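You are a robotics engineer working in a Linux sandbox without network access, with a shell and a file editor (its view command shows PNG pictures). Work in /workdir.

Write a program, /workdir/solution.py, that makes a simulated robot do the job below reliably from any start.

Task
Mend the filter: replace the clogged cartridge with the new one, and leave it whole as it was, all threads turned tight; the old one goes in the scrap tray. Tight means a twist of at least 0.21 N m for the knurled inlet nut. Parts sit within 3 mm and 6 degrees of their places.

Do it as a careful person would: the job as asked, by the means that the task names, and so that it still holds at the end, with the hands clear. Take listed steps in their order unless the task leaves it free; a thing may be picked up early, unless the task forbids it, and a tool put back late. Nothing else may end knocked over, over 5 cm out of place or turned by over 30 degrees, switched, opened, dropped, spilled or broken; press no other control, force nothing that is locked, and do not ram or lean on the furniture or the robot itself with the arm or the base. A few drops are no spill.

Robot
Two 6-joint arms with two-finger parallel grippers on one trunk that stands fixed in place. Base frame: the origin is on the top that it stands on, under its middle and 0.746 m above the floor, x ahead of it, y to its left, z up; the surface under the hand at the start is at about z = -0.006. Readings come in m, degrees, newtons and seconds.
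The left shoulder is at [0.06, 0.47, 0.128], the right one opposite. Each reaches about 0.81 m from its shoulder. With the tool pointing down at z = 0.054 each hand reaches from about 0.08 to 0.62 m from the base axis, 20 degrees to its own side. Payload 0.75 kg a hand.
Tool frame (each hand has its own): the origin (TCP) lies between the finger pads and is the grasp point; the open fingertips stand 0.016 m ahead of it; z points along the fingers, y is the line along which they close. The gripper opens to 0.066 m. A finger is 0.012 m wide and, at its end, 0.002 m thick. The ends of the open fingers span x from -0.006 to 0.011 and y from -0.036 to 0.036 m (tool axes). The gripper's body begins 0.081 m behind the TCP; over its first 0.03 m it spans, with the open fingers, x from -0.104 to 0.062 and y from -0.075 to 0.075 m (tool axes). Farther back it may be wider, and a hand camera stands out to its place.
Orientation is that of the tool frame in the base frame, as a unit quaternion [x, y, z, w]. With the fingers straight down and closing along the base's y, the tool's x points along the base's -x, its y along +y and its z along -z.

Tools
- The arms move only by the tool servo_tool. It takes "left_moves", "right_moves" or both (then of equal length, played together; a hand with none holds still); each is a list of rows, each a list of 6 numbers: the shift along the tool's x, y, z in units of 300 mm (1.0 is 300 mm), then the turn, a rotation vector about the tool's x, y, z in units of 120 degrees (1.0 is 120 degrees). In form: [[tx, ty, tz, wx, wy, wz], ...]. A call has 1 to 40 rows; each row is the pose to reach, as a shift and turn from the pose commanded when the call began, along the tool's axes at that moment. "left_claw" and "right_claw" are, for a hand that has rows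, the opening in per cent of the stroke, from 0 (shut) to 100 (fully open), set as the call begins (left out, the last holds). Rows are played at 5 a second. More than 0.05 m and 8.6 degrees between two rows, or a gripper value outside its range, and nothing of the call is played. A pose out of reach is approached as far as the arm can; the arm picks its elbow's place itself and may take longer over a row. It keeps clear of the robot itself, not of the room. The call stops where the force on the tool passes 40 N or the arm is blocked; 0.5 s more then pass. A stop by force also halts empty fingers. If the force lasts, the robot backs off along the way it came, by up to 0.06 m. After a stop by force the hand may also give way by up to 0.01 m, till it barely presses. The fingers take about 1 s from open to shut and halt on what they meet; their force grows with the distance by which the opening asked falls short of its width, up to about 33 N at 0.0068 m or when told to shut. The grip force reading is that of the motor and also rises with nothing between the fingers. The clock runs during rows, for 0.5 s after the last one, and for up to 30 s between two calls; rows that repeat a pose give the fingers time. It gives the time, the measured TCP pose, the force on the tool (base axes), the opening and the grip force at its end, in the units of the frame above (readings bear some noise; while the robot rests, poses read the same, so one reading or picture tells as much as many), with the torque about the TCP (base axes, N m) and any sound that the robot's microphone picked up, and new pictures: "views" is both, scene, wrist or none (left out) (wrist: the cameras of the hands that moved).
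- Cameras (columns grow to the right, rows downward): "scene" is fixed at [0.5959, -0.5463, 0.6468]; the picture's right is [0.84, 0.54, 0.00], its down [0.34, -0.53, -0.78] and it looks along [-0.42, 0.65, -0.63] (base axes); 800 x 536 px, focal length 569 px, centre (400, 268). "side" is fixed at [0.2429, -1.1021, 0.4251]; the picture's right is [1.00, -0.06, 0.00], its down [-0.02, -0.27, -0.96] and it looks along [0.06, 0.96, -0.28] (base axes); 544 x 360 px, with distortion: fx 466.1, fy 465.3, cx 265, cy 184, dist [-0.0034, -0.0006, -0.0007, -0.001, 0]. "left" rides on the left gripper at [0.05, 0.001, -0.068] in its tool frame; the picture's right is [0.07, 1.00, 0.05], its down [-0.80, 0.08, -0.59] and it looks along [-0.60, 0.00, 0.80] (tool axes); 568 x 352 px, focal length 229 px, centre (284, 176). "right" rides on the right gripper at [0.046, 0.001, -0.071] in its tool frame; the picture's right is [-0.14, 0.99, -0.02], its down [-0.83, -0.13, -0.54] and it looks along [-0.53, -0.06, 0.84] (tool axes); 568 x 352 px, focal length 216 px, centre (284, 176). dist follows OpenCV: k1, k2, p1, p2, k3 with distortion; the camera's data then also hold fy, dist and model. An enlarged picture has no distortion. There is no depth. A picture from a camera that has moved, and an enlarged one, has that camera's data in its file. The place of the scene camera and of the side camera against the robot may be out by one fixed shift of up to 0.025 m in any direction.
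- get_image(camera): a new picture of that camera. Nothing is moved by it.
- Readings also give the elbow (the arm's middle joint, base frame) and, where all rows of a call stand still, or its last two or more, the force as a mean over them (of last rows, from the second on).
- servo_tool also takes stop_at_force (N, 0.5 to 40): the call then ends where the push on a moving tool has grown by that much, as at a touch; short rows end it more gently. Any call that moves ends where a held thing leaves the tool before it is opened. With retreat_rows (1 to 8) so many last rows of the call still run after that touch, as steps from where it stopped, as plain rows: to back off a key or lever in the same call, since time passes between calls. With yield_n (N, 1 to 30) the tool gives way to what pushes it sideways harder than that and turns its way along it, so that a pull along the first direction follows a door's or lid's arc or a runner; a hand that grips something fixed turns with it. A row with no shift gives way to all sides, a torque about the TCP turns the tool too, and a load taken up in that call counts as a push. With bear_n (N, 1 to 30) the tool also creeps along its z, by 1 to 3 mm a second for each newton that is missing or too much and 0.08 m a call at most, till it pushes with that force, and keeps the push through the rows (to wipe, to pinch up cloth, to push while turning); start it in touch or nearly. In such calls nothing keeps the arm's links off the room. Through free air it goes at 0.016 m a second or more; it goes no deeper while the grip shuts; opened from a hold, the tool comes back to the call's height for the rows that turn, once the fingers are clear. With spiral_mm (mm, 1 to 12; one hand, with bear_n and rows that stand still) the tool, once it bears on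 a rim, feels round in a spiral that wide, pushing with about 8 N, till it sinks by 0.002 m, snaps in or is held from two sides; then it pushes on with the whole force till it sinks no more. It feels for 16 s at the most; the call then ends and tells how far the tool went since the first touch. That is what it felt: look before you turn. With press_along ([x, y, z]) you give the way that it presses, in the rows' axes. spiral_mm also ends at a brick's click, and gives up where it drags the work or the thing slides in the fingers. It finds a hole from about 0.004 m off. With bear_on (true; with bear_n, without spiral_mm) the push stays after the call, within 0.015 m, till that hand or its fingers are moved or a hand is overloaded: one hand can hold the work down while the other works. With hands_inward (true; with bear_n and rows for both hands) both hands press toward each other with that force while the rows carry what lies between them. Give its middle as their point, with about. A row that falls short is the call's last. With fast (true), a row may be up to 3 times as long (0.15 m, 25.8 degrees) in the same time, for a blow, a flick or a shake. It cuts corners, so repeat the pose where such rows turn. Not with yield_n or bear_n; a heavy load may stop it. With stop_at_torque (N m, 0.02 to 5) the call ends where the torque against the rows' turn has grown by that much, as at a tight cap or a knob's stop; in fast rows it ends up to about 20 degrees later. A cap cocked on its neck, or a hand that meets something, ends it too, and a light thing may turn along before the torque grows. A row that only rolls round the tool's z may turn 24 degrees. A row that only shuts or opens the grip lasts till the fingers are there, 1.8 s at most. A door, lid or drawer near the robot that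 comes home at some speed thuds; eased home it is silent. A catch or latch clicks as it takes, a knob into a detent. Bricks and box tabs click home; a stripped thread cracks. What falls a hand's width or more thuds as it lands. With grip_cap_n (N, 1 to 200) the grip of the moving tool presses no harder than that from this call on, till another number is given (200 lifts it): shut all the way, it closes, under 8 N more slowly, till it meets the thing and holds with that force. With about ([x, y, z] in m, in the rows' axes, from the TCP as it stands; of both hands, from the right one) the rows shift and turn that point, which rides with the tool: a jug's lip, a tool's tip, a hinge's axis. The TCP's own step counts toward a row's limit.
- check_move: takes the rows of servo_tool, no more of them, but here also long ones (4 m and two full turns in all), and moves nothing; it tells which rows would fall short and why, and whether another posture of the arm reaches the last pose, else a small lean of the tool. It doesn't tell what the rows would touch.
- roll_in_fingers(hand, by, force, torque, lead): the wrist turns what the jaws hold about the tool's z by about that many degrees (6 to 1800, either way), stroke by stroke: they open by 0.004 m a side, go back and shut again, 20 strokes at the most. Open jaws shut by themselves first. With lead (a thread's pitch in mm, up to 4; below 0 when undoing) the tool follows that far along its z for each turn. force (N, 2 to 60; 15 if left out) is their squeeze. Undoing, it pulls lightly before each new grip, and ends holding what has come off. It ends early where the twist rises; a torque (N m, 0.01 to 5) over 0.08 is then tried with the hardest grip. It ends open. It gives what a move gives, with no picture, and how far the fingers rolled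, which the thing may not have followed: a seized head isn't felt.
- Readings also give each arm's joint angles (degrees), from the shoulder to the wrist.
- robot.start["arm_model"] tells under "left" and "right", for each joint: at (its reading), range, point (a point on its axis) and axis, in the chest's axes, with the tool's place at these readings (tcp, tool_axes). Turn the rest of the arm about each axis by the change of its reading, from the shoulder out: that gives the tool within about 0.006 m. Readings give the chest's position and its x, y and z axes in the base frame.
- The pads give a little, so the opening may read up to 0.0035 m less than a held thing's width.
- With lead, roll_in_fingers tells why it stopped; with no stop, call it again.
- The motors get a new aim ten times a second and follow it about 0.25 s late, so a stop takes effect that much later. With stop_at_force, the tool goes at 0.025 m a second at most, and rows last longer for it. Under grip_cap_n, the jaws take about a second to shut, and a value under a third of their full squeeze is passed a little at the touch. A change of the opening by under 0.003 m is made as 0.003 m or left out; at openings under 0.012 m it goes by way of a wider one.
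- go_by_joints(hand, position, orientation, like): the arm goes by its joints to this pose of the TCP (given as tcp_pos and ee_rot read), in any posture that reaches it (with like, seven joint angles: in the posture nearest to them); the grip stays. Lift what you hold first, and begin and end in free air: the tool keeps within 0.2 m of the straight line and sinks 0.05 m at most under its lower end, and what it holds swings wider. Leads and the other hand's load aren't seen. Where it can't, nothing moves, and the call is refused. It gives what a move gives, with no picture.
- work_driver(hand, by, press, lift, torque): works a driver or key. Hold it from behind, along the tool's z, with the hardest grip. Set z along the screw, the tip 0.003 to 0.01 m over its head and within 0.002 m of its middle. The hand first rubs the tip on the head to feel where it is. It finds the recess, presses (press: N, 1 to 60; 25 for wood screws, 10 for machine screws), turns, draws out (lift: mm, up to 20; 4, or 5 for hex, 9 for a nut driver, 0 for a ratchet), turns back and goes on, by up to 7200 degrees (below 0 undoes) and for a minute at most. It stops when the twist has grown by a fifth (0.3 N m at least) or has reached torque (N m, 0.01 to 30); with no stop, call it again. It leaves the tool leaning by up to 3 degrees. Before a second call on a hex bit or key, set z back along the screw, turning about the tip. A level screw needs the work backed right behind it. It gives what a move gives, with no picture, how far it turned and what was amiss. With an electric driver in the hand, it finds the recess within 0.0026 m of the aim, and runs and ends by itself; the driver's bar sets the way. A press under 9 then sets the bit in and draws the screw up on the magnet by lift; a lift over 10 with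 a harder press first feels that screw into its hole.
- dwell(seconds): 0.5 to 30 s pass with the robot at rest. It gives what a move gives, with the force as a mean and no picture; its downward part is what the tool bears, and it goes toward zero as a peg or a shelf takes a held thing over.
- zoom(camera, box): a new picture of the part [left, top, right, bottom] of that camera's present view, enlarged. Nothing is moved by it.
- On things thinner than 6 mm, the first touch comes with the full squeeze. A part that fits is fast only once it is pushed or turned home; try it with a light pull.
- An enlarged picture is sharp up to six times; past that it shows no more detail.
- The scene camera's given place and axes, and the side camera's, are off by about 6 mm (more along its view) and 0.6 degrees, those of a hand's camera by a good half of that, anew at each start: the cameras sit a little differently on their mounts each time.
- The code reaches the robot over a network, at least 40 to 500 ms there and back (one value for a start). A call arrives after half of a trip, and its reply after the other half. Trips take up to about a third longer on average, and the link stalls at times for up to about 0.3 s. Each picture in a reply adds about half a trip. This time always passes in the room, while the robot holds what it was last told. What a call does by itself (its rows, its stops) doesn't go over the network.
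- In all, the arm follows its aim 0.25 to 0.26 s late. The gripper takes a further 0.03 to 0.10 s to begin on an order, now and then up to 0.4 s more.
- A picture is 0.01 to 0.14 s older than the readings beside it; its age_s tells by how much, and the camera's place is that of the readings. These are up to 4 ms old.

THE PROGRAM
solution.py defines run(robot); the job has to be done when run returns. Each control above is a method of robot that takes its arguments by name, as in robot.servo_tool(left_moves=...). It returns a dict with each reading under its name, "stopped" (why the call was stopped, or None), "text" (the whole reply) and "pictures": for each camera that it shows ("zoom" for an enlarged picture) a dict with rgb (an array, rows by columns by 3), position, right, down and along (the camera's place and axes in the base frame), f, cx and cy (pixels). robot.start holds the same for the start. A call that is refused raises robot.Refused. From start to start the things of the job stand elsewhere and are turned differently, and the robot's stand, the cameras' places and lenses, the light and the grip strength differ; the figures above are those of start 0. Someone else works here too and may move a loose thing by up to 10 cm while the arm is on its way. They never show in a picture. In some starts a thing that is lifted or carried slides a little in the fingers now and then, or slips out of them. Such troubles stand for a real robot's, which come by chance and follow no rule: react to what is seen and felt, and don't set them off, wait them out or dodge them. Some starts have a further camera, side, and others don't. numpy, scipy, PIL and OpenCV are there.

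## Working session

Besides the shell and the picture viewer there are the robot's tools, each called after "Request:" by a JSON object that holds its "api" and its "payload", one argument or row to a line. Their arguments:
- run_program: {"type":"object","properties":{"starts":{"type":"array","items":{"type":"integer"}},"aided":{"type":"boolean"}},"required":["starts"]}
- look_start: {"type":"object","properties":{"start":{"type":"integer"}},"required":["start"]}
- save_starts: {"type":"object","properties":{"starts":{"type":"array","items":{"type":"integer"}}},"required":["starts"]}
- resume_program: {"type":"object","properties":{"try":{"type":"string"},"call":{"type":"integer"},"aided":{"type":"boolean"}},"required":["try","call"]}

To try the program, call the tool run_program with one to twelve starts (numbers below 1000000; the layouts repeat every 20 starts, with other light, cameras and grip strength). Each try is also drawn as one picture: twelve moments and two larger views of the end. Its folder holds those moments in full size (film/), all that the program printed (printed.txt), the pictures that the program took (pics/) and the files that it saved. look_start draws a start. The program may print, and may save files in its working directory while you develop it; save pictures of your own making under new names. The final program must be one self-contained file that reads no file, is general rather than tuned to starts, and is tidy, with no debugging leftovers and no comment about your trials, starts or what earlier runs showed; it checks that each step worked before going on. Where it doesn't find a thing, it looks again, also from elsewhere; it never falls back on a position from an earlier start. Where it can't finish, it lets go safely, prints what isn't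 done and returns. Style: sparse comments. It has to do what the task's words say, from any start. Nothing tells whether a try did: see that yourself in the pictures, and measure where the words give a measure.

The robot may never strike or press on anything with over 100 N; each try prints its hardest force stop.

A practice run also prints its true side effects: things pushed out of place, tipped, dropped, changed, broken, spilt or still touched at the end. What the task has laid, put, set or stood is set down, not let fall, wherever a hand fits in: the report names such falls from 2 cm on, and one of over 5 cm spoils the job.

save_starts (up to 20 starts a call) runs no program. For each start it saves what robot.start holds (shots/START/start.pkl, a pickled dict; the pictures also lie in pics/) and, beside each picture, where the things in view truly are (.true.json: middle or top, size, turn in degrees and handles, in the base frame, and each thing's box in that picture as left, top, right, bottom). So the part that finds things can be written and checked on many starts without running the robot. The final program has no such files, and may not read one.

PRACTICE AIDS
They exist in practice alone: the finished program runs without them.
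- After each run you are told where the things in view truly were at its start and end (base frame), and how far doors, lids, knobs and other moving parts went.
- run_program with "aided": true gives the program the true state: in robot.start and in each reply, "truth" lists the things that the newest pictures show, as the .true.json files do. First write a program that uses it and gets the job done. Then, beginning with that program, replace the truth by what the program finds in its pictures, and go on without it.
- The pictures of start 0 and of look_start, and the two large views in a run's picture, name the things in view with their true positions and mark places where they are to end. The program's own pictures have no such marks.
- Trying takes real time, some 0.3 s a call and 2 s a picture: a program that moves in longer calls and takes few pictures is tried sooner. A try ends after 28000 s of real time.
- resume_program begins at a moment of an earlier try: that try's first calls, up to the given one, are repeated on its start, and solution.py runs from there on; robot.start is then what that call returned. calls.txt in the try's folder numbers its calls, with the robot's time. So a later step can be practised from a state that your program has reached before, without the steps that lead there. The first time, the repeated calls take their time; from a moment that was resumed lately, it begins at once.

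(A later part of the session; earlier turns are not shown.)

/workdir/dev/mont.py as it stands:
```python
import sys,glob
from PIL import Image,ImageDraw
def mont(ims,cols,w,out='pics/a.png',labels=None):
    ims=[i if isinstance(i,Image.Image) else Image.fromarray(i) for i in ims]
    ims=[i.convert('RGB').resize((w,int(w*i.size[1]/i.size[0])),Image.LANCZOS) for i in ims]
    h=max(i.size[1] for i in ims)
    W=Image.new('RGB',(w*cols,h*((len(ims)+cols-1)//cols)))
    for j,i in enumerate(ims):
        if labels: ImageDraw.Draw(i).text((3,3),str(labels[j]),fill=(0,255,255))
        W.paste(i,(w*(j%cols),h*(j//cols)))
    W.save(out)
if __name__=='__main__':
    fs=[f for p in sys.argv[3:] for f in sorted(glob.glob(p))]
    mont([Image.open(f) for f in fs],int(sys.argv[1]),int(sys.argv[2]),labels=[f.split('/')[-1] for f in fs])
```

```bash
cd /workdir && sed -n 1,420p src/c_job.py
```

```text
def hand_points(opening):
    """Points on the hand in tool axes: rail, housing, camera, fingers; the fingertips come last."""
    points = []
    for x0, x1, y, levels in ((-0.035, 0.035, 0.075, (0.078,)), (-0.13, -0.04, 0.03, (0.085, 0.15)),
                              (0.04, 0.07, 0.016, (0.056, 0.09))):
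        points += [(x, side, -z) for x in np.linspace(x0, x1, int((x1 - x0) / 0.017) + 2)
                   for side in np.linspace(-y, y, int(y / 0.009) + 2) for z in levels]
    for t in np.linspace(1, 0, 7):
        points += [(x * (0.008 + 0.014 * t), y * (opening / 2 + 0.003 + 0.04 * t), TIP - 0.085 * t)
                   for x in (-1, 1) for y in (-1, 1)]
    return np.array(points)


def clearance(tcps, axes, points, posts):
    """Distance from the hand at each pose to each upright post (x, y, radius, top)."""
    room = (tcps[:, None] + points @ axes.transpose(0, 2, 1))[:, :, None]
    beside = np.hypot(room[..., 0] - posts[:, 0], room[..., 1] - posts[:, 1]) - posts[:, 2]
    return np.maximum(beside, room[..., 2] - posts[:, 3]).min(1)


def crossing(origins, targets):
    """The point nearest to a bundle of sight lines, with stray lines weighted down."""
    rays = unit(targets - origins)
    off = np.eye(3) - rays[:, :, None] * rays[:, None]
    point = np.median(targets, 0)
    for _ in range(8):
        weights = 1 / (0.3 + (norm(np.einsum("nij,nj->ni", off, point - origins), axis=1) / MM) ** 2)
        point = np.linalg.solve(np.einsum("n,nij->ij", weights, off),
                                np.einsum("n,nij,nj->i", weights, off, origins))
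    return point


# ---------------------------------------------------------------- the job

# Heights over the table for a filter of the nominal size.
BLOCK, FIRST_SEAT, SHELL_TOP, STUD_TOP, NUT_TOP = np.array([22, 47.3, 122.3, 133.5, 148.3]) * MM
THREAD, PITCH = 7.5 * MM, 1.5 * MM
TIGHT, ENOUGH = 0.34, 0.27
GRIP_DEPTH = {"nut": 7.5 * MM, "cartridge": 2.5 * MM, "shell": 20 * MM}
REACH = 0.62
TRAY = np.array([0.096, 0.115])
TRUNK = [(0, 0, 0.05, 0.1), (0, 0, 0.025, 1.0)]
YAWS = rot(np.arange(0, 360, 10)[:, None] * DEG * UP)
# Calibration views: lean away from the shoulder, lean sideways, roll (degrees), distance (m).
SIGHTS = [(0, 0, 0, 0.13), (0, 0, -50, 0.11), (-20, 0, -60, 0.09), (0, 22, -30, 0.06), (22, 0, 0, 0.1),
          (0, 0, 0, 0.04), (0, -22, 25, 0.06), (-20, 0, 40, 0.05), (0, 0, 75, 0.045)]
TUMBLED = [np.cos(tilt) * UP + np.sin(tilt) * way for tilt in (35 * DEG, 65 * DEG, 90 * DEG, 115 * DEG)
           for way in YAWS[::2, 0]] + [-UP]
STEP = 4 * MM
TABLE = square(0.44, STEP) + [0.2, 0, 0]


class Part:
    def __init__(self, kind, colour=None):
        self.kind, self.colour = kind, colour
        self.top, self.axis = None, UP
        self.grip = None  # top and axis in the tool's frame
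        self.lost = False

    def __str__(self):
        return f"{self.colour} {self.kind}" if self.colour else self.kind


class Job:
    def __init__(self, robot):
        self.robot = robot
        self.arms = [Arm(robot, "left"), Arm(robot, "right")]
        self.fixed = [Camera(robot, name) for name in ("scene", "side") if name in robot.start["pictures"]]
        self.scale, self.shapes = 1.0, shapes(1.0)
        self.foot = self.main = self.tray = None  # foot: where the filter's axis meets the table
        self.table = -0.005
        self.nut, self.shell, self.new = Part("nut"), Part("shell"), Part("cartridge", "new")
        self.stack = [Part("cartridge") for _ in range(3)] + [self.shell, self.nut]
        self.parts = self.stack + [self.new]
        self.bare = np.zeros(TABLE.shape[:2])
        self.twist = 0.0
        self.todo = ["open the filter", "put the clogged cartridge in the scrap tray",
                     "fit the new cartridge", "close the filter", "tighten the nut"]

    def level(self, height):
        return self.foot + height * self.scale * UP

    def seat(self, part):
        """Where a part's top belongs on the filter."""
        if part.kind != "cartridge":
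            return self.level(NUT_TOP if part is self.nut else SHELL_TOP)
        below = self.stack.index(part) if part in self.stack else len(self.stack)
        return self.level(FIRST_SEAT) + (below + 1) * self.shapes["cartridge"].height * UP

    def opening(self, part):
        return min(2 * self.shapes[part.kind].radius + 0.017, STROKE)

    # ---- getting about

    def posts(self, without=None):
        posts = list(TRUNK)
        if self.foot is not None:
            for radius, height in ((0.068, BLOCK), (0.03, FIRST_SEAT), (0.009, STUD_TOP)):
                posts.append((*self.foot[:2], radius, self.level(height)[2]))
        if self.tray is not None:
            posts.append((*self.tray[:2], 0.07, self.table + 0.021))
        for part in self.parts:
            if part.top is not None and not part.lost and part is not without:
                posts.append((*part.top[:2], self.shapes[part.kind].radius, part.top[2]))
        return np.array(posts)

    def awkwardness(self, arm, tcps, axes, opening, without=None):
        points = hand_points(opening)
        room = clearance(tcps, axes, points, self.posts(without))
        lowest = tcps[:, 2] + (points[:-8] @ axes[:, 2].T).min(0) - self.table
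        return (arm.strain(tcps, axes) + excess(-room, -0.022, 0.01).sum(1) + excess(-lowest, -0.012, 3 * MM)
                + 0.1 * arm.joints(tcps, axes)[:, 5] ** 2)

    def travel(self, arm, tcp, axes, opening=None, height=0.0):
        """Swing to a pose by the joints, no higher than it takes to clear everything."""
        ends = np.array([arm.q, arm.joints(tcp, axes)])
        tcps, turns = arm.pose(ends)
        wrists = arm.wrist(tcps, turns)
        spans = norm(wrists, axis=1)
        points, posts = hand_points(max(arm.width, opening or 0)), self.posts(arm.held)
        if arm.held:
            shape, (top, axis) = self.shapes[arm.held.kind], arm.held.grip
            rims = [circle(top - depth * axis, shape.radius, axis)[::2] for depth in (0, shape.height)]
            points = np.vstack([points, top - shape.height * axis, *rims])
        needed = np.minimum(clearance(tcps, turns, points, posts).min(0) - 2 * MM, 0.018)
        routes = []
        for z in np.arange(max(tcps[:, 2].min(), height), max(tcps[:, 2].max(), 0.26) + 0.02, 0.02):
            sines = (wrists[:, 2] + np.maximum(z - tcps[:, 2], 0)) / spans
            raised = np.arcsin(np.minimum(sines, 0.9)) - np.arcsin(wrists[:, 2] / spans)
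            raised = np.maximum(np.minimum(raised, 122 * DEG - ends[:, 4]), 0)
            corners = [ends[0], *(ends + raised[:, None] * [0, -1, 0, 0, 1, 0]), ends[1]]
            path = np.vstack([np.linspace(a, b, int(np.ceil(np.max(abs(b - a) / DEG / [4, 3, 5, 7, 6, 7]))) + 1)[1:]
                              for a, b in zip(corners, corners[1:])] + [ends[1:]])
            routes.append((max((needed - clearance(*arm.pose(path), points, posts)).max(), 0), path))
            if routes[-1][0] == 0:
                break
        arm.parked = False
        if arm.follow(min(routes, key=lambda route: route[0])[1], claw=opening):
            arm.line(arm.tcp - 0.02 * arm.axes[:, 2])
            raise Retry(f"the {arm.side} arm was held up: {arm.reply['stopped']}")

    def park(self, arm):
        if not arm.parked:
            self.travel(arm, arm.shoulder * FLAT + [0.2, 0, 0.13], DOWN, STROKE, height=0.17)
            arm.parked = True

    def other(self, arm):
        return self.arms[arm is self.arms[0]]

    def point_at(self, arm, target, lean, sideways, roll, distance):
        """A pose that faces the target, leaning further out where the reach demands it."""
        out = unit((target - arm.shoulder) * FLAT)
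        for extra in range(0, 75, 3):
            tilt = ((lean + extra) * np.cross(out, UP) + sideways * out) * DEG
            axes = rot(tilt) @ rot((np.arctan2(out[1], out[0]) - roll * DEG) * UP) @ DOWN
            tcp = target + axes @ [0.6 * max(distance - 0.06, 0), 0, -distance]
            if arm.strain(tcp, axes) < 1:
                return tcp, axes, extra
        return None

    # ---- finding things

    def views(self):
        """Looks at the table by the fixed cameras, then by the hands."""
        for camera in self.fixed:
            for arm in self.arms:
                self.park(arm)
            yield camera.look()
        for arm in self.arms:
            for roll in (-135, -45, 45, 135):
                self.park(self.other(arm))
                target = np.array([0.24, 0.25 * arm.shoulder[1], 0.18])
                self.travel(arm, *self.point_at(arm, target, 0, 0, roll, 0.06)[:2], STROKE, height=0.22)
                yield arm.camera.look()

    def candidates(self, view, shape, axes=(UP,), above=0.0):
        """Likely poses of a part in a picture of the table, each looked at enlarged."""
        tiles = TABLE[::10, ::10].reshape(-1, 3) + (self.table + above) * UP
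        pixels, size = view.pixel(tiles), view.log.shape[1::-1]
        near = np.min([gap(tiles, arm.shoulder) for arm in self.arms], 0) < REACH + 0.05
        tiles = tiles[near & (tiles[:, 0] > -0.1) & ((pixels > -20) & (pixels - 20 < size)).all(1)]
        found = [Fit(*peak, axis) for axis in axes for peak in view.scan(shape, tiles + shape.hang(axis) * UP, axis, 6)]
        found.sort(key=lambda fit: -fit.score)
        for _ in range(6):
            if not found or found[0].score < 0.28:
                return
            middle = shape.middle(found[0].top, found[0].axis)
            alike = [gap(shape.middle(fit.top, fit.axis), middle) < 0.025 for fit in found]
            close = view.camera.zoom(middle, shape.height / 2 + 0.04)
            fit = best_of(close.locate(shape, top, 0.02, axis, across(axis))
                          for _, top, axis in list(compress(found, alike))[:5])
            ray = fit.top - close.pos
            stretch = (self.table + above + shape.hang(fit.axis) - close.pos[2]) / ray[2]
            if abs(stretch - 1) < 0.15:
                yield close, fit, close.pos + stretch * ray
            found = list(compress(found, np.logical_not(alike)))

    def is_part(self, part, view, fit):
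        shape = self.shapes[part.kind]
        if fit.score < 0.4 or (fit.axis[2] < 0.97 and view.weaker_half(shape, fit) < 0.22):
            return False
        return part.kind != "cartridge" or view.cartridge_colour(shape, fit.top, fit.axis) == part.colour

    def likely_places(self, part):
        shape = self.shapes[part.kind]
        for view in self.views():
            changes = view.since(view.camera.first) if view.camera.first else view
            for source, axes in ((view, (UP,)), (changes, TUMBLED)):
                yield from sorted((Fit(fit.score, top, fit.axis) for close, fit, top in self.candidates(source, shape, axes)
                                   if self.is_part(part, close, fit) and not self.taken(part, close, fit)),
                                  key=lambda fit: -fit.score)

    def taken(self, part, view, fit):
        """Whether what was seen is another part whose place is known."""
        ray = unit(self.shapes[part.kind].middle(fit.top, fit.axis) - view.pos)
        return any(norm(np.cross(self.shapes[other.kind].middle(other.top, other.axis) - view.pos, ray)) < 0.018
                   for other in self.parts if other is not part and other.top is not None)

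    def search(self, part):
        """Find a part anywhere on the table, and make sure of it with a hand's camera from high up."""
        shape = self.shapes[part.kind]
        for _, top, axis in self.likely_places(part):
            arm = self.main if gap(top, self.main.shoulder) < REACH else self.other(self.main)
            pose = self.point_at(arm, top, 0, 0, 0, 0.21)
            if pose:
                self.park(self.other(arm))
                self.travel(arm, *pose[:2], STROKE, height=0.2)
                view = arm.camera.zoom(shape.middle(top, axis), shape.height / 2 + 0.07)
                fit = view.locate(shape, top, 0.06, axis, across(axis))
                if self.is_part(part, view, fit) and -0.03 < fit.top[2] - top[2] < 0.06:
                    part.top, part.axis, part.lost = *(fit[1:] if arm.calibrated else (top, axis)), False
                    return
        raise Failure(f"the {part} is nowhere to be seen")

    def tray_in(self, view):
        """The middle of the tray, if all of it shows in this picture."""
        grid = TABLE + (self.table + 0.012) * UP
        red = view.sample(cv2.GaussianBlur(view.redness(), (0, 0), 1), grid)
        red = (red > np.median(view.redness()) + 0.5) & (gap(grid, self.foot) > 0.075)
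        outlines, _ = cv2.findContours(np.uint8(red), cv2.RETR_EXTERNAL, cv2.CHAIN_APPROX_SIMPLE)
        for outline in sorted(outlines, key=cv2.contourArea, reverse=True)[:3]:
            middle, sides, _ = cv2.minAreaRect(outline)
            ratio = (np.sort(sides) + 1) * STEP / TRAY
            if ratio.min() > 0.88 and ratio.max() < 1.4 and cv2.contourArea(outline) > 0.65 * np.prod(sides):
                return TABLE[0, 0] + np.r_[middle, 0] * STEP + (self.table + 3.5 * MM) * UP
        return None

    def search_tray(self):
        for view in self.views():
            self.tray = self.tray_in(view)
            if self.tray is not None:
                return
        raise Failure("the scrap tray is nowhere to be seen")

    # ---- calibration

    def solve(self, arm, sightings, mark, touch=None):
        """Fit the arm's errors, a mark's place and the parts' size to sightings of the mark."""
        def misfit(x):
            arm.errors = x[:12]
            rows = [x / np.r_[DOUBT, [0.05 if arm is self.main else 3 * MM] * 3, 0.03]]
            for view, seen in sightings:
                arm.place_view(view)
                miss = (mark + x[12:15] - view.pos) @ view.axes - seen * (1 + x[15])
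                off = np.r_[across(seen) @ miss / (0.25 * MM), miss @ seen / (seen @ seen) / 0.01]
                rows.append(off / (1 + off @ off / 9) ** 0.25)
            if touch:
                tcp, axes = arm.pose(touch[0] + x[:6])
                rows.append([(tcp[2] + TIP * axes[2, 2] - mark[2] - x[14] - touch[1]) / (0.4 * MM)])
            return np.concatenate(rows)

        x = least_squares(misfit, np.r_[arm.errors, np.zeros(4)], x_scale=0.01, max_nfev=40).x
        misfit(x)
        arm.note(arm.reply)
        return mark + x[12:15], 1 + x[15]

    def calibrate(self, arm, kind, mark):
        """Learn an arm's errors by looking at a standing part from all round."""
        shape, sightings = self.shapes[kind], []
        base = (self.point_at(arm, mark, 0, 0, 0, 0.06) or [0])[-1]
        for lean, *rest in SIGHTS:
            pose = self.point_at(arm, mark, lean + base, *rest)
            if not pose or clearance(pose[0][None], pose[1][None], hand_points(STROKE), np.array(TRUNK)).min() < 0.02:
                continue
            self.travel(arm, *pose[:2], STROKE, height=0 if sightings else 0.24)
            doubt = 0.06 if len(sightings) < 2 else 0.02
            view = arm.camera.zoom(mark - 0.02 * UP, doubt + 0.025)
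            fit = view.locate(shape, mark, doubt, UP, across(UP))
            if fit.score > 0.35:
                sightings.append((view, (fit.top - view.pos) @ view.axes))
                mark, _ = self.solve(arm, sightings, mark)
            elif not sightings and rest[-1] < 0.1:
                break
        if len(sightings) < 5:
            arm.errors = np.zeros(12)
            arm.note(arm.reply)
            raise Retry(f"the {arm.side} camera did not make out the {kind}")
        arm.calibrated = True
        return mark, [view for view, _ in sightings]

    def measure_filter(self, arm, mark):
        """The filter's size and place in the arm's own terms, by sight and one touch."""
        mark, views = self.calibrate(arm, "filter", mark)
        top = mark - self.shapes["nut"].height * UP
        sightings = [(v, (v.fit(self.shapes["shell"], top).top - v.pos) @ v.axes) for v in views]
        top, size = self.solve(arm, sightings, top)
        nut = shapes(self.scale * size)["nut"]
        fits = [best_of(v.refine(nut, top + (nut.height + slack) * UP, UP, (), STAGES[1:])
                        for slack in (0, 1.5 * MM, 3 * MM)) for v in views]
        offset = crossing(np.array([v.pos for v in views]), np.array([fit.top for fit in fits])) - top
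        axes = self.point_at(arm, top + offset, 0, 0, 0, TIP)[1]
        contact = top + offset + TIP * UP
        arm.line(contact + 0.022 * UP, axes, claw=0.014)
        arm.settle(contact + 7 * MM * UP, axes, MM)
        if arm.feel(contact - 7 * MM * UP, axes, 4, MM) and abs(arm.tcp[2] - contact[2]) < 6 * MM:
            top, size = self.solve(arm, sightings, top, (arm.read, offset[2] - 0.3 * MM))
        arm.line(arm.tcp + 0.02 * UP)
        self.scale *= size
        self.shapes = shapes(self.scale)
        self.foot = top + offset * FLAT - SHELL_TOP * self.scale * UP
        self.table = self.foot[2]
        for part in self.stack:
            part.top = self.seat(part)
        self.nut.top = top + offset

    def find_filter(self):
        shape = self.shapes["filter"]
        for view in self.views():
            for _, fit, mark in self.candidates(view, shape, above=NUT_TOP - shape.height):
                if fit.score > 0.38 and angle(fit.axis, UP) < 12 * DEG:
                    self.main = min(self.arms, key=lambda arm: gap(mark, arm.shoulder))
                    try:
                        self.park(self.other(self.main))
                        return self.measure_filter(self.main, mark)
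                    except Retry as trouble:
                        print(trouble)
                        break
        raise Failure("the filter is nowhere to be seen")

    def survey(self):
        """Line the fixed cameras up on the filter, and see where the table is bare."""
        self.park(self.main)
        for camera in self.fixed:
            close = camera.zoom(self.level(0.09), 0.11)
            fit = close.locate(self.shapes["filter"], self.nut.top, 0.06)
            if fit.score > 0.35:
                sideways = across(fit.top - close.pos)
                camera.shift = sideways @ (self.nut.top - fit.top) @ sideways
        near = gap(TABLE, self.foot) < 0.22
        for count, view in enumerate(self.views(), 1):
            self.bare = np.maximum(self.bare, view.plain_reach(TABLE + self.table * UP, STEP))
            if self.tray is None:
                self.tray = self.tray_in(view)
            if view.camera in self.fixed:
                view.camera.first = view
            if count >= len(self.fixed) and self.tray is not None and (self.bare[near] > 0.05).mean() > 0.12:
                break
        if self.tray is None:
            self.search_tray()
        self.search(self.new)

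    def free_spot(self, part, arms):
        """Where a part's top can stand on bare table, in reach of these arms."""
        distance = gap(TABLE, self.foot)
        cost = excess(-self.bare, -0.06, 0.015) + excess(-distance, -0.14, 0.01) + (distance / 0.2) ** 2
        cost += excess(-gap(TABLE, 0), -0.16, 0.015) + excess(-gap(TABLE, self.tray), -0.13, 0.012)
        for arm in arms:
            span = gap(TABLE, arm.shoulder)
            cost += excess(span, 0.53, 0.03) + excess(span, REACH - 0.03, 5 * MM) + excess(-span, -0.3, 0.02) + 3 * span
        for other in self.parts:
            if other is not part and other not in self.stack:
                cost += excess(-gap(TABLE, other.top), -0.12 if self.shell in (part, other) else -0.1, 0.012)
        return TABLE.reshape(-1, 3)[cost.argmin()] + (self.table + self.shapes[part.kind].height) * UP

    # ---- handling

    def raised(self, part, top):
        """Where a part's top is once lifted clear of what it stands on."""
        if gap(top, self.foot) < 0.035:
            return top * FLAT + (self.level(STUD_TOP)[2] + self.shapes[part.kind].height + 0.014) * UP
        return top + 0.02 * UP

    def plan_grip(self, arm, part, goal):
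        """The tool's pose for gripping a part such that it can also be brought to the goal."""
        shape, opening, plans = self.shapes[part.kind], self.opening(part), []
        standing = abs(part.axis[2]) > 0.8
        if standing:
            upward = part.axis * np.sign(part.axis[2])
            tcp = part.top - GRIP_DEPTH[part.kind] * upward + (part.axis[2] < 0) * shape.height * upward
            level = rot(turn_onto(UP, upward)) @ YAWS @ DOWN
        else:
            widest = shape.solids[shape.solids[:, 0].argmax()]
            tcp = part.top - widest[1:].mean() * part.axis + 6 * MM * UP
            heading = np.arctan2(part.axis[1], part.axis[0])
            level = rot(np.outer([heading, heading + np.pi], UP)) @ DOWN
        if part.axis[2] < 0.8:
            leans = [-40, -30, -20, 0, 20, 30, 40]
        else:
            leans = [0] if part is self.nut and gap(tcp, arm.shoulder) < 0.57 else [0, -8, 8, -16, 16, -25, 25]
        for lean in np.array(leans) * DEG:
            axes = level @ rot([0, lean, 0])
            lifted = tcp + np.maximum(self.raised(part, part.top) - part.top, 0.04) * UP
            cost = self.awkwardness(arm, np.tile(tcp, (len(axes), 1)), axes, opening, part) + arm.strain(lifted, axes)
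            if part.axis[2] > 0.8:
                there = YAWS @ DOWN @ rot([0, lean, 0])
                low, high = (top - GRIP_DEPTH[part.kind] * UP for top in (goal, self.raised(part, goal)))
                cost += (self.awkwardness(arm, np.tile(low, (len(there), 1)), there, opening, part)
                         + arm.strain(high, there)).min() + 6 * abs(lean)
            else:
                cost += 10 * axes[:, :, 2] @ part.axis
            plans.append((cost.min(), axes[cost.argmin()]))
        return tcp, min(plans, key=lambda plan: plan[0])[1]

    def sight(self, arm, part):
        """Measure a part that the hand is over; tells whether it is there."""
        shape = self.shapes[part.kind]
        view = arm.camera.zoom(part.top - shape.height / 2 * part.axis, shape.radius + 0.03)
        fit = view.locate(shape, part.top, 0.02, part.axis, across(part.axis))
```

```bash
cd /workdir && sed -n 421,810p src/c_job.py
```

```text
        if part.kind == "cartridge" and not part.colour:
            part.colour = view.cartridge_colour(shape, fit.top, fit.axis)
        if not self.is_part(part, view, fit):
            return False
        if angle(fit.axis, UP) < 8 * DEG:
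            fit = view.fit(shape, fit.top)
        ray = fit.top - view.pos
        higher = fit.top[2] - part.top[2]
        part.top, part.axis = fit.top - (abs(higher) < 4 * MM) * 0.5 * higher * ray / ray[2], fit.axis
        part.lost = False
        return True

    def check_grip(self, arm):
        """See how the held part sits in the fingers, where it may have slid or swung."""
        part = arm.held
        shape, hinge = self.shapes[part.kind], arm.axes[:, 1]
        top, axis = arm.tcp + arm.axes @ part.grip[0], arm.axes @ part.grip[1]
        view = arm.camera.zoom(top - 0.01 * axis, shape.radius + 0.018)
        fit = view.fit(shape, top, axis, [hinge])
        slides = square(0.016, 2 * MM).reshape(-1, 3)[:, [0, 2, 1]] @ arm.axes.T
        guesses = []
        for swing in rot(np.arange(-60, 61, 10)[:, None] * DEG * hinge):
            tops = arm.tcp + swing @ (top - arm.tcp) + slides
            points, tangents = shape.outline(view.pos - tops.mean(0), swing @ axis, 40)
            scores = view.match(tops[:, None] + points, tangents, MM)
            guesses.append(Fit(scores.max(), tops[scores.argmax()], swing @ axis))
        moved = view.fit(shape, *best_of(guesses)[1:], [hinge])
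        if moved.score > fit.score + 0.03:
            fit = moved
        if fit.score > 0.3:
            if angle(fit.axis, axis) < 2.5 * DEG:
                fit = view.fit(shape, fit.top, axis)
            part.grip = (fit.top - arm.tcp) @ arm.axes, fit.axis @ arm.axes
        return arm.tcp + arm.axes @ part.grip[0]

    def close_on(self, arm, part):
        arm.claw(0)
        if abs(arm.width + 1.5 * MM - 2 * self.shapes[part.kind].radius) > 6 * MM:
            arm.claw(self.opening(part))
            arm.line(arm.tcp + 0.04 * UP)
            raise Retry(f"the fingers missed the {part}")

    def pick(self, arm, part, tcp, axes):
        arm.settle(tcp + (GRIP_DEPTH[part.kind] + TIP + 2 * MM) * UP, axes, 0.8 * MM)
        for _ in range(2):
            if not arm.feel(tcp, axes, 8, 4 * MM):
                break
        else:
            tcp = tcp * FLAT + (arm.tcp[2] + 3 * MM) * UP
        if norm(arm.tcp - tcp) > 2 * MM:
            arm.line(tcp, axes)
        if part is self.nut and part in self.stack:
            self.unscrew(arm)
        else:
            self.close_on(arm, part)
        top = (part.top - arm.tcp) @ arm.axes
        arm.held, part.grip = part, (top * [1, 0, 1], unit(part.axis @ arm.axes * [1, 0, 1]))
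        if part in self.stack:
            self.stack.remove(part)
        self.lift(arm, self.raised(part, part.top)[2])

    def lift(self, arm, height):
        """Raise the held part's top straight up to a height."""
        top = arm.tcp + arm.axes @ arm.held.grip[0]
        for _ in range(5):
            arm.feel(arm.tcp + (height - top[2]) * UP, None, 20, 5 * MM)
            top = self.check_grip(arm)
            if top[2] > height - 8 * MM:
                return
        self.release(arm)
        raise Retry("a part would not come up")

    def release(self, arm):
        part, arm.held = arm.held, None
        part.top, part.axis = arm.tcp + arm.axes @ part.grip[0], UP
        arm.claw(self.opening(part))
        clear = max(part.top[2], self.level(STUD_TOP)[2] - 0.015 if gap(part.top, self.foot) < 0.03 else 0)
        arm.line(arm.tcp * FLAT + (clear + 0.04) * UP)

    def plan_hold(self, arm, goal):
        """The tool's axes for holding its part at the goal, as upright as the table allows."""
        part = arm.held
        top, axis = part.grip
        for slant in np.arange(0, 181, 10) * DEG:
            upward = rot(unit(turn_onto(axis, -UP)) * slant) @ axis
            axes = YAWS @ DOWN @ rot(turn_onto(upward, -UP))
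            sunk = self.shapes[part.kind].height - self.shapes[part.kind].hang(axes[0] @ axis)
            cost = (self.awkwardness(arm, goal - sunk * UP - axes @ top, axes, self.opening(part), part)
                    + arm.strain(self.raised(part, goal) - axes @ top, axes))
            if cost.min() < 8 or angle(upward, -UP) < 30 * DEG:
                return axes[cost.argmin()]

    def set_down(self, arm, goal, over=0.02):
        """Stand the held part on the table or in the tray, with its top at the goal."""
        part = arm.held
        shape = self.shapes[part.kind]
        floor = goal - shape.height * UP
        for _ in range(3):
            axes, before = self.plan_hold(arm, goal), part.grip
            tcp = floor + shape.hang(axes @ part.grip[1]) * UP - axes @ part.grip[0]
            self.travel(arm, tcp + over * UP, axes)
            self.check_grip(arm)
            if angle(before[1], part.grip[1]) < 5 * DEG:
                break
        tcp = floor + shape.hang(axes @ part.grip[1]) * UP - axes @ part.grip[0]
        arm.line(arm.tcp - 4 * MM * UP, axes)
        for _ in range(3):
            if not arm.feel(tcp - 8 * MM * UP, axes, 5, 2 * MM) or arm.tcp[2] < tcp[2] + 4 * MM:
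                return self.release(arm)
        if arm.tcp[2] < tcp[2] + 9 * MM:
            return self.release(arm)
        self.bare[gap(TABLE, goal) < 0.07] = 0
        arm.line(arm.tcp + 0.02 * UP)
        raise Retry(f"something is in the way of the {part}")

    def bin(self, arm):
        """Look at the tray from beside it, then set the held part down in it."""
        out = unit((self.tray - arm.shoulder) * FLAT)
        for side in (1, -1):
            axes = rot((np.arctan2(out[1], out[0]) + side * np.pi / 2) * UP) @ DOWN
            tcp = self.tray - 0.11 * out + 0.015 * axes[:, 0] + 0.19 * UP
            self.travel(arm, tcp, axes)
            tray = self.tray_in(arm.camera.look())
            if tray is not None:
                self.tray = tray
                break
        else:
            self.set_down(arm, self.free_spot(arm.held, self.arms))
            self.search_tray()
            return
        if gap(self.tray, arm.shoulder) < REACH + 0.01:
            self.set_down(arm, self.tray + self.shapes["cartridge"].height * UP, over=0.035)

    def thread_on(self, arm):
        """Lower the held part over the stud onto its seat."""
        part = arm.held
        seat, height = self.seat(part), self.shapes[part.kind].height
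        stud = self.level(STUD_TOP)
        if part is self.nut:
            seat = seat + THREAD * UP
        for attempt, nudge in enumerate(np.array([(0, 0), (0, 0), (1.5, 0), (-1.5, 0), (0, 1.5), (0, -1.5)]) * MM):
            for _ in range(3):
                axes, before = self.plan_hold(arm, seat), part.grip
                self.travel(arm, self.raised(part, seat) - axes @ part.grip[0], axes)
                self.check_grip(arm)
                if norm(before[0] - part.grip[0]) < 3 * MM and angle(before[1], part.grip[1]) < 4 * DEG:
                    break
            skew = angle(part.grip[1], -UP)
            if skew > 28 * DEG or (part is self.nut and (skew > 6 * DEG or gap(part.grip[0], 0) > 3 * MM)):
                raise Retry(f"the {part} sits askew in the fingers")
            axes = rot(turn_onto(axes @ part.grip[1], UP)) @ axes
            offset = axes @ (np.r_[nudge, 0] - part.grip[0])
            arm.settle(stud + (height + 2 * MM) * UP + offset, axes)
            for _ in range(4):
                start = arm.tcp[2]
                met = arm.feel(seat - 5 * MM * UP + offset, axes, 5, 2 * MM)
                if not met or arm.tcp[2] < (seat + offset)[2] + 1.5 * MM or start - arm.tcp[2] < 0.5 * MM:
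                    break
            if self.check_grip(arm)[2] < seat[2] + 3 * MM:
                self.stack.append(part)
                return self.screw_on(arm) if part is self.nut else self.release(arm)
            print(f"the {part} caught on its way down")
            self.lift(arm, self.raised(part, seat)[2])
        raise Retry(f"the {part} would not go on")

    # ---- the thread

    def stroke_range(self, arm):
        """The half turn of the wrist over the nut that keeps clearest of everything."""
        rolls = np.arange(-150, 151, 15) * DEG
        tcps, axes = arm.pose(np.c_[np.tile(arm.q[:5], (len(rolls), 1)), rolls])
        cost = self.awkwardness(arm, tcps, axes, self.opening(self.nut), self.nut)
        first = np.convolve(cost, np.ones(13), "valid").argmin()
        return rolls[first], rolls[first + 12]

    def regrip(self, arm, roll):
        nut = self.nut
        if arm.width < self.opening(nut) - 4 * MM:
            arm.claw(self.opening(nut))
        arm.roll(roll - arm.q[5])
        tcp = nut.top - GRIP_DEPTH["nut"] * UP
        for _ in range(4):
            if gap(arm.tcp, tcp) < MM and abs(arm.tcp[2] - tcp[2]) < 1.5 * MM:
                break
            arm.line(tcp, rot(turn_onto(arm.axes[:, 2], -UP)) @ arm.axes)
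        self.close_on(arm, nut)

    def unscrew(self, arm):
        """Undo the nut by half turns until a light pull lifts it."""
        low, high = self.stroke_range(arm)
        free = self.seat(self.nut)[2] + THREAD
        self.twist = 0.0
        for stroke in range(24):
            self.regrip(arm, high)
            if stroke == 0:
                arm.roll(-15 * DEG, step=3 * DEG)
            arm.roll(low - arm.q[5], PITCH / 2, 15 * DEG)
            self.nut.top = self.foot * FLAT + min(self.nut.top[2] + PITCH / 2, free + MM) * UP
            if self.nut.top[2] > free - PITCH / 2:
                start = arm.tcp
                arm.line(start + 7 * MM * UP, step=3 * MM, free=False)
                if arm.tcp[2] - start[2] > 4 * MM and arm.width > 0.024:
                    self.nut.top = self.nut.top + arm.tcp - start
                    return
                arm.line(start, free=False)
        arm.claw(self.opening(self.nut))
        arm.line(arm.tcp + 0.04 * UP)
        raise Retry("the nut does not come off")

    def screw_on(self, arm):
        """Run the nut down by half turns, the last ones slowly, and tighten it."""
        nut, arm.held = self.nut, None
        low, high = self.stroke_range(arm)
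        seat = self.seat(nut)
        nut.top, nut.axis = seat + (THREAD + 0.5 * MM) * UP, UP
        for stroke in range(24):
            if stroke:
                self.regrip(arm, low)
            start, left = arm.q[5], nut.top[2] - seat[2]
            turn = max(high - start, 0)
            met = arm.roll(turn, -PITCH * turn / (2 * np.pi), (15 if left > 2.2 * MM else 3) * DEG, stop_at_torque=0.15)
            nut.top = seat + max(left - PITCH * (arm.q[5] - start) / (2 * np.pi), 0) * UP
            if met:
                self.twist = self.tighten(arm)
                if self.twist > ENOUGH:
                    break
        arm.claw(self.opening(nut))
        arm.line(arm.tcp + 0.045 * UP)

    def tighten(self, arm):
        """Turn on in small steps to the twist wanted; gives the highest twist read."""
        twists = []
        for _ in range(10):
            arm.roll(1.5 * DEG)
            twists.append(arm.reading("ft_torque")[2])
            if twists[-1] > TIGHT:
                break
        return max(twists)

    # ---- the order of work

    def move(self, part, where):
        """Bring a part "aside", to the "tray" or onto the "filter", and see that it got there."""
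        for _ in range(12):
            try:
                if self.step(part, where):
                    return
            except Retry as trouble:
                print(trouble)
        raise Failure(f"the {part} could not be put {where if where == 'aside' else 'on the ' + where}")

    def step(self, part, where):
        """One carry toward the goal, by way of the table where one arm can't do it; tells if it is done."""
        for arm in self.arms:
            if arm.held:
                self.set_down(arm, self.free_spot(part, [arm]))
        if part.lost:
            self.recover(part)
            if where != "aside" and self.arrived(part, where):
                return True
        last = self.main
        if where == "tray" and gap(self.tray, last.shoulder) > REACH - 0.01:
            last = self.other(last)
        arm = self.main if part in self.stack else last
        if part not in self.stack and gap(part.top, arm.shoulder) > max(REACH, gap(part.top, self.other(arm).shoulder)):
            arm = self.other(arm)
        self.park(self.other(arm))
        if not arm.calibrated:
            mark = self.stack[-1] if self.stack else part
            self.calibrate(arm, mark.kind, mark.top)
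        if arm is not last or where == "aside":
            goal = self.free_spot(part, {arm, last})
        else:
            goal = self.seat(part) if where == "filter" else self.tray + self.shapes[part.kind].height * UP

        for _ in range(3):
            tcp, axes = self.plan_grip(arm, part, goal)
            over = max(tcp[2] + GRIP_DEPTH[part.kind] + 0.042, self.level(STUD_TOP)[2] + 0.026 if part in self.stack else 0)
            self.travel(arm, tcp * FLAT + over * UP, axes, self.opening(part), height=0.17 * arm.parked)
            top, axis = part.top, part.axis
            if not self.sight(arm, part) and part not in self.stack:
                part.lost = True
                raise Retry(f"the {part} is not where it was")
            if part in self.stack and norm(part.top - top) < 4 * MM:
                part.top, part.axis = top, axis
            if norm(part.top - top) < 8 * MM and angle(part.axis, axis) < 5 * DEG:
                break
        self.pick(arm, part, tcp + part.top - top, axes)

        if arm is not last or where == "aside":
            self.set_down(arm, goal)
        elif where == "tray":
            self.bin(arm)
        else:
            self.thread_on(arm)
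        if arm.held or arm.parked:
            return False
        part.lost = not self.sight(arm, part) and part not in self.stack
        return not part.lost and self.arrived(part, where)

    def arrived(self, part, where):
        shape = self.shapes[part.kind]
        if where == "filter":
            return (part in self.stack and abs(part.top[2] - self.seat(part)[2]) < 3 * MM
                    and (part is not self.nut or self.twist > ENOUGH))
        if where == "tray":
            return gap(shape.middle(part.top, part.axis), self.tray) < 0.025
        return part not in self.stack and angle(part.axis, UP) < 15 * DEG

    def recover(self, part):
        """Find a part that slipped or was moved: it may have fallen back onto the filter."""
        arm = next((arm for arm in self.arms if not arm.parked), self.main)
        arm.claw(STROKE)
        self.robot.dwell(seconds=2)
        if gap(arm.tcp, self.foot) < 0.04:
            part.top, part.axis = self.seat(part) + (part is self.nut) * THREAD * UP, UP
            arm.line(arm.tcp * FLAT + max(self.level(STUD_TOP)[2] + 0.026, part.top[2] + 0.04) * UP)
            if self.sight(arm, part) and part.top[2] > self.seat(part)[2] - 6 * MM:
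                if gap(part.top, self.foot) < 6 * MM:
                    self.stack.append(part)
                return
        part.lost = True
        self.search(part)

    def finish(self, *tasks):
        self.todo = [task for task in self.todo if task not in tasks]

    def mend(self):
        self.find_filter()
        self.survey()
        self.move(self.nut, "aside")
        self.move(self.shell, "aside")
        self.todo.pop(0)
        sound = []
        while self.inspect_top() != "clogged":
            sound.append(self.stack[-1])
            self.move(sound[-1], "aside")
        self.move(self.stack[-1], "tray")
        self.todo.pop(0)
        self.move(self.new, "filter")
        self.todo.pop(0)
        for part in sound[::-1] + [self.shell]:
            self.move(part, "filter")
        self.todo.pop(0)
        self.move(self.nut, "filter")
        self.todo.pop(0)

    def inspect_top(self):
        """The kind of the uppermost cartridge on the filter."""
        if not self.stack:
            raise Failure("none of the cartridges looks clogged")
        part, arm = self.stack[-1], self.main
        for roll in (0, 60, -60):
            self.travel(arm, *self.point_at(arm, self.level(STUD_TOP), 0, 0, roll, 0.028)[:2], STROKE)
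            part.colour = None
            if self.sight(arm, part):
                part.top, part.axis = self.seat(part), UP
                return part.colour
        raise Failure("the cartridges cannot be made out")

    def withdraw(self):
        for arm in self.arms:
            try:
                if arm.held:
                    self.lift(arm, self.raised(arm.held, arm.tcp)[2])
                    self.set_down(arm, self.free_spot(arm.held, [arm]))
                if not arm.parked:
                    arm.claw(STROKE)
                    self.park(arm)
            except (Retry, self.robot.Refused) as trouble:
                print(trouble)


def run(robot):
    job = Job(robot)
    try:
        job.mend()
    except (Failure, Retry, robot.Refused) as trouble:
        print(f"Stopped: {trouble}. Not done: {', '.join(job.todo)}.")
    else:
        print(f"The filter is mended; the nut took {job.twist:.2f} N m.")
    job.withdraw()
```

```bash
cd /workdir && cat dev/vm.py dev/ed.py dev/h.py; ls runs | tail -15; du -sh runs
```

```text
# montage of debug views: run cols width call-numbers
exec(open('dev/h.py').read());exec(open('clean.py').read())
def load(run): return pickle.load(open(glob.glob(f'runs/{run}')[0]+'/dbg.pkl','rb'))
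def view(r):
    v=View(dict(r['pic'],rgb=cv2.imdecode(r['png'],1)));v.pos,v.axes=r['pos'],r['axes'];return v
def shown(r):
    v=view(r);im=v.picture['rgb']
    if r['fits']:
        so,ri,f,v.pos,v.axes=r['fits'][-1];s=Shape([(1,0,1)],[]);s.solids=so;s.rings=ri;s.radius=so[:,0].max();s.height=so[:,2].max();im=draw(v,s,f[1],f[2])
    return im
if __name__=='__main__' and len(sys.argv)>4:
    V=[r for r in load(sys.argv[1])['views'] if r['n'] in eval(sys.argv[4])]
    mont([shown(r) for r in V],int(sys.argv[2]),int(sys.argv[3]),labels=[r['n'] for r in V])
class Ed:
    def __init__(s,f): s.f='/workdir/src/'+f;s.t=open(s.f).read()
    def __enter__(s): return s
    def __exit__(s,e,*a):
        if not e: open(s.f,'w').write(s.t)
    def r(s,a,b):
        assert s.t.count(a)==1,(s.t.count(a),a);s.t=s.t.replace(a,b)
    def fn(s,name,new):
        import re
        m=list(re.finditer(rf'^( *)def {name}\(',s.t,re.M));assert len(m)==1,(name,len(m));m=m[0]
        n=re.compile(rf'^ {{0,{len(m[1])}}}\S',re.M).search(s.t,s.t.index('\n',m.end()))
        end=n.start() if n else len(s.t);old=s.t[m.start():end];tail=old[len(old.rstrip('\n')):]
        s.t=s.t[:m.start()]+(new.strip('\n')+tail if new else '')+s.t[end:]
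import sys,json,pickle,time,glob; sys.path.insert(0,'dev')
from mont import mont
import numpy as np, cv2
np.set_printoptions(precision=4,suppress=True,linewidth=200)
def things(s):
    T={}
    for k in (s%20,s%20+20,s):
      for f in glob.glob(f'shots/{k}/pics/*.true.json'):
        for t in json.load(open(f))['things']: T[t['name']]=t
    return T
def top_of(t): return np.array([*t['centre'][:2],t['foot_top_z'][1]])
def start(s): return pickle.load(open(f'shots/{s}/start.pkl','rb'))
def draw(v,shape,top,axis,im=None,col=(0,255,0),n=48,r=14):
    im=np.array(v.picture['rgb']).copy() if im is None else im
    for u in v.pixel(top+shape.outline(v.pos-top,axis,n)[0]):
        if np.abs(u).max()<5000: cv2.circle(im,tuple(int(round(x*16)) for x in u),r,col,-1,cv2.LINE_AA,4)
    return im
012_start17
012_start3
014_start0
015_start1
015_start10
015_start11
015_start12
015_start2
015_start3
015_start4
015_start5
015_start6
015_start7
015_start8
015_start9
1.2G	runs
```

```bash
cd /workdir && for s in 5 8; do echo == $s; grep -n "colour\|STEP\|SEARCH\|FILTER\|Stopped\|slipped\|not where" runs/015_start$s/printed.txt | cut -c1-170 | head -40; done
```

```text
== 5
18:[ 28    57] FILTER foot [272.7 125.7   0.6] k 0.9993 nut slack 2.5 [('filter shell', [0.281, 0.135, 0.084], [0.043, 0.125]), ('knurled inlet nut', [0.281, 0.135, 0.141
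22:[ 34    63]  SEARCH new cartridge
24:[ 36    63]   colour new rg 0.04 rb 0.00 lum 0.34
26:[ 37    63]   colour carbon rg 0.02 rb -0.06 lum -1.34
29:[ 39    63]   colour new rg 0.04 rb 0.04 lum -0.08
33:[ 43    75]   colour new rg 0.05 rb 0.03 lum 0.24
35:[ 43    75] STEP nut aside
61:[126   220] STEP shell aside
76:[147   260]  colour carbon rg 0.02 rb -0.03 lum -0.92
77:[147   260]  colour carbon rg 0.02 rb -0.03 lum -0.92
79:[147   260] STEP carbon cartridge aside
83:[149   262]   colour carbon rg 0.02 rb -0.04 lum -0.91
93:[162   285]   colour carbon rg 0.01 rb -0.08 lum -1.07
96:[164   291]  colour new rg 0.24 rb 0.60 lum -0.16
97:[164   291]  colour new rg 0.24 rb 0.60 lum -0.16
99:[164   291] STEP new cartridge aside
103:[166   293]   colour new rg 0.24 rb 0.59 lum -0.15
113:[180   318]   colour clogged rg 0.25 rb 0.63 lum -0.38
115:[180   318] STEP new cartridge aside
117:[182   323]   SEARCH new cartridge
119:[185   328]    colour clogged rg 0.24 rb 0.60 lum -0.23
121:[186   328]    colour new rg 0.03 rb -0.01 lum 0.39
123:[187   328]    colour carbon rg 0.01 rb -0.06 lum -0.88
125:[188   328]    colour carbon rg 0.02 rb -0.06 lum -1.35
127:[189   328]    colour mineral rg -0.55 rb -0.62 lum -0.08
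134:[191   328]    colour clogged rg 0.24 rb 0.57 lum -0.47
140:[192   328]    colour carbon rg 0.08 rb 0.05 lum -1.39
146:[193   328]    colour mineral rg -0.34 rb -0.41 lum -0.08
152:[194   328]    colour carbon rg 0.01 rb -0.06 lum -0.89
164:[198   328]    colour clogged rg 0.31 rb 0.69 lum -0.21
166:[199   328]    colour carbon rg 0.06 rb 0.02 lum -0.61
168:[200   328]    colour new rg 0.09 rb 0.09 lum 0.37
177:[204   328]    colour clogged rg 0.35 rb 0.64 lum -0.69
183:[205   328]    colour carbon rg 0.06 rb 0.02 lum -0.65
194:[207   328]    colour mineral rg -0.46 rb -0.50 lum -0.11
200:[208   328]    colour new rg 0.11 rb 0.13 lum 0.07
206:[209   328]    colour clogged rg 0.27 rb 0.61 lum -0.36
208:[212   371]    colour carbon rg 0.03 rb -0.06 lum -0.46
210:[213   371]    colour clogged rg 0.25 rb 0.63 lum -0.37
212:[214   371]    colour new rg 0.06 rb 0.06 lum 0.25
== 8
18:[ 28    61] FILTER foot [262.9  66.6  -3.7] k 1.0035 nut slack 2.8 [('filter shell', [0.266, 0.068, 0.079], [0.038, 0.12]), ('knurled inlet nut', [0.266, 0.068, 0.136]
22:[ 34    67]  SEARCH new cartridge
24:[ 36    67]   colour new rg 0.06 rb 0.09 lum 0.34
30:[ 42    79]   colour new rg 0.04 rb 0.05 lum 0.28
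32:[ 42    79] STEP nut aside
59:[127   236] STEP shell aside
74:[148   277]  colour carbon rg -0.01 rb -0.01 lum -1.04
75:[148   277]  colour carbon rg -0.01 rb -0.01 lum -1.04
77:[148   277] STEP carbon cartridge aside
81:[150   279]   colour carbon rg -0.02 rb -0.04 lum -1.05
91:[163   302]   colour carbon rg -0.02 rb -0.02 lum -1.13
94:[165   306]  colour new rg 0.26 rb 0.60 lum -0.30
95:[165   306]  colour new rg 0.26 rb 0.60 lum -0.30
97:[165   306] STEP new cartridge aside
101:[167   308]   colour clogged rg 0.26 rb 0.62 lum -0.29
111:[180   330]   colour clogged rg 0.27 rb 0.62 lum -0.33
113:[180   330] STEP new cartridge aside
115:[182   335]   SEARCH new cartridge
117:[185   342]    colour clogged rg 0.29 rb 0.66 lum -0.33
119:[186   342]    colour new rg 0.06 rb 0.09 lum 0.38
121:[187   342]    colour carbon rg 0.03 rb 0.05 lum -1.02
123:[188   342]    colour mineral rg -0.56 rb -0.50 lum -0.12
131:[191   342]    colour clogged rg 0.31 rb 0.57 lum -0.94
137:[192   342]    colour carbon rg 0.06 rb 0.09 lum -0.93
143:[193   342]    colour mineral rg -0.20 rb -0.13 lum -0.10
154:[198   342]    colour new rg 0.27 rb 0.60 lum -0.33
156:[199   342]    colour new rg 0.05 rb 0.05 lum 0.35
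158:[200   342]    colour carbon rg 0.01 rb -0.02 lum -0.87
160:[201   342]    colour new rg 0.03 rb 0.06 lum -0.30
163:[203   342]    colour mineral rg -0.56 rb -0.53 lum -0.09
165:[205   369]    colour clogged rg 0.27 rb 0.62 lum -0.33
167:[209   383]    colour new rg 0.02 rb 0.05 lum -0.26
184:the new cartridge is not where it was
185:[229   415] STEP new cartridge aside
187:[231   420]   SEARCH new cartridge
189:[234   428]    colour clogged rg 0.30 rb 0.66 lum -0.33
191:[235   428]    colour new rg 0.06 rb 0.10 lum 0.38
193:[236   428]    colour carbon rg 0.04 rb 0.05 lum -1.03
195:[237   428]    colour mineral rg -0.57 rb -0.51 lum -0.12
203:[240   428]    colour clogged rg 0.32 rb 0.59 lum -0.93
```

```bash
cd /workdir && for s in 1 2 3 4 5 6 7 8 9 10 11 12; do echo == $s $(grep -h "colour" runs/015_start$s/printed.txt | awk '{print $(NF-6), $(NF-4), $(NF-2), $NF"|"}' | head -14 | tr '\n' ' '); done
```

```text
== 1 new 0.13 0.15 0.41| new 0.12 0.12 -0.12| new 0.12 0.13 -0.43| new 0.07 0.07 0.40| carbon 0.03 -0.02 -0.92| carbon 0.03 -0.02 -0.92| carbon 0.03 0.01 -0.94| carbon 0.04 -0.00 -1.25| clogged 0.35 0.73 -0.23| clogged 0.35 0.73 -0.23| clogged 0.37 0.76 -0.22| clogged 0.37 0.75 -0.02| new 0.07 0.07 0.37| new 0.08 0.10 0.13|
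== 2 new 0.10 0.07 0.30| new 0.09 0.12 -0.09| new 0.09 0.07 0.29| carbon 0.06 0.00 -1.14| carbon 0.06 0.00 -1.14| carbon 0.07 0.01 -1.17| carbon 0.06 -0.01 -1.08| clogged 0.39 0.84 -0.41| clogged 0.39 0.84 -0.41| clogged 0.39 0.80 -0.42| clogged 0.39 0.83 -0.28|
== 3 new 0.05 0.19 0.25| new 0.02 0.16 0.25| carbon -0.02 0.01 -1.25| carbon -0.02 0.01 -1.25| carbon -0.02 0.04 -1.26| carbon 0.01 0.05 -1.12| new 0.01 0.08 0.00| clogged 0.27 0.95 -0.39| carbon -0.03 0.01 -1.08| carbon -0.02 0.05 -1.32| carbon -0.02 0.05 -1.27| clogged 0.26 0.99 -0.46| clogged 0.26 0.99 -0.46| clogged 0.26 0.99 -0.46|
== 4 new 0.13 0.19 0.07| clogged 0.39 0.68 -0.93| new 0.13 0.19 0.05| carbon 0.11 0.10 -1.22| carbon 0.11 0.10 -1.22| carbon 0.09 0.10 -1.19| carbon 0.10 0.11 -1.18| clogged 0.43 1.01 -0.50| clogged 0.43 1.01 -0.50| clogged 0.43 1.02 -0.50| clogged 0.42 1.01 -0.23| new 0.13 0.18 0.12| new 0.13 0.17 0.14| carbon 0.10 0.09 -1.18|
== 5 new 0.04 0.00 0.34| carbon 0.02 -0.06 -1.34| new 0.04 0.04 -0.08| new 0.05 0.03 0.24| carbon 0.02 -0.03 -0.92| carbon 0.02 -0.03 -0.92| carbon 0.02 -0.04 -0.91| carbon 0.01 -0.08 -1.07| new 0.24 0.60 -0.16| new 0.24 0.60 -0.16| new 0.24 0.59 -0.15| clogged 0.25 0.63 -0.38| clogged 0.24 0.60 -0.23| new 0.03 -0.01 0.39|
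== 6 new -0.01 0.08 0.49| new 0.03 0.16 0.51| carbon 0.02 0.13 -1.01| carbon 0.02 0.13 -1.01| carbon 0.02 0.13 -1.00| carbon 0.02 0.11 -0.90| clogged 0.24 0.88 -0.22| clogged 0.24 0.88 -0.22| clogged 0.26 0.89 -0.24| clogged 0.24 0.87 -0.16| clogged 0.23 0.88 -0.14| new -0.01 0.08 0.50| clogged 0.21 0.80 -0.14| mineral -0.65 -0.63 0.00|
== 7 new 0.05 0.14 0.39| new 0.07 0.20 0.39| carbon 0.06 0.15 -1.01| carbon 0.06 0.15 -1.01| carbon 0.06 0.14 -1.01| carbon 0.04 0.14 -0.88| clogged 0.35 0.75 -0.30| clogged 0.35 0.75 -0.30| clogged 0.34 0.74 -0.29| clogged 0.36 0.76 -0.35| clogged 0.35 0.75 -0.60| clogged 0.35 0.74 -0.20| new 0.08 0.21 0.31| new 0.07 0.20 0.29|
== 8 new 0.06 0.09 0.34| new 0.04 0.05 0.28| carbon -0.01 -0.01 -1.04| carbon -0.01 -0.01 -1.04| carbon -0.02 -0.04 -1.05| carbon -0.02 -0.02 -1.13| new 0.26 0.60 -0.30| new 0.26 0.60 -0.30| clogged 0.26 0.62 -0.29| clogged 0.27 0.62 -0.33| clogged 0.29 0.66 -0.33| new 0.06 0.09 0.38| carbon 0.03 0.05 -1.02| mineral -0.56 -0.50 -0.12|
== 9 new -0.01 0.14 0.32| new -0.01 0.15 0.34| carbon -0.00 0.13 -1.14| carbon -0.00 0.13 -1.14| carbon -0.00 0.13 -1.19| carbon 0.02 0.14 -1.08| clogged 0.22 0.77 -0.39| clogged 0.22 0.77 -0.39| clogged 0.23 0.79 -0.38| clogged 0.23 0.78 -0.32| clogged 0.25 0.82 -0.82| clogged 0.23 0.78 -0.63| clogged 0.25 0.79 -0.44| new -0.01 0.14 0.30|
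== 10 new 0.15 0.18 0.26| new 0.09 0.08 0.26| carbon 0.08 0.07 -1.20| carbon 0.08 0.07 -1.20| carbon 0.06 0.06 -1.17| carbon 0.08 0.07 -1.17| clogged 0.29 0.69 -0.43| clogged 0.29 0.69 -0.43| clogged 0.29 0.69 -0.40| clogged 0.29 0.69 -0.35| clogged 0.35 0.81 -0.46| new 0.14 0.18 0.27| clogged 0.29 0.71 -0.41| clogged 0.30 0.72 -0.70|
== 11 new -0.03 -0.00 0.26| new -0.00 0.05 0.30| carbon -0.01 0.01 -1.08| carbon -0.01 0.01 -1.08| carbon 0.00 0.02 -1.08| carbon 0.00 0.03 -1.16| clogged 0.23 0.74 -0.34| clogged 0.23 0.74 -0.34| clogged 0.24 0.77 -0.34| clogged 0.23 0.76 -0.35| clogged 0.24 0.79 -0.45| clogged 0.24 0.77 -0.30| clogged 0.25 0.81 -0.10| new -0.01 0.05 0.30|
== 12 new 0.04 0.05 0.27| new 0.08 0.13 0.23| carbon 0.03 0.07 -1.14| carbon 0.03 0.07 -1.14| carbon 0.02 0.06 -1.10| carbon 0.04 0.08 -1.14| clogged 0.34 0.64 -0.39| clogged 0.34 0.64 -0.39| clogged 0.34 0.67 -0.39| clogged 0.34 0.67 -0.38| clogged 0.33 0.62 -0.70| clogged 0.33 0.62 -0.32| new 0.07 0.13 0.32| new 0.07 0.12 0.02|
```

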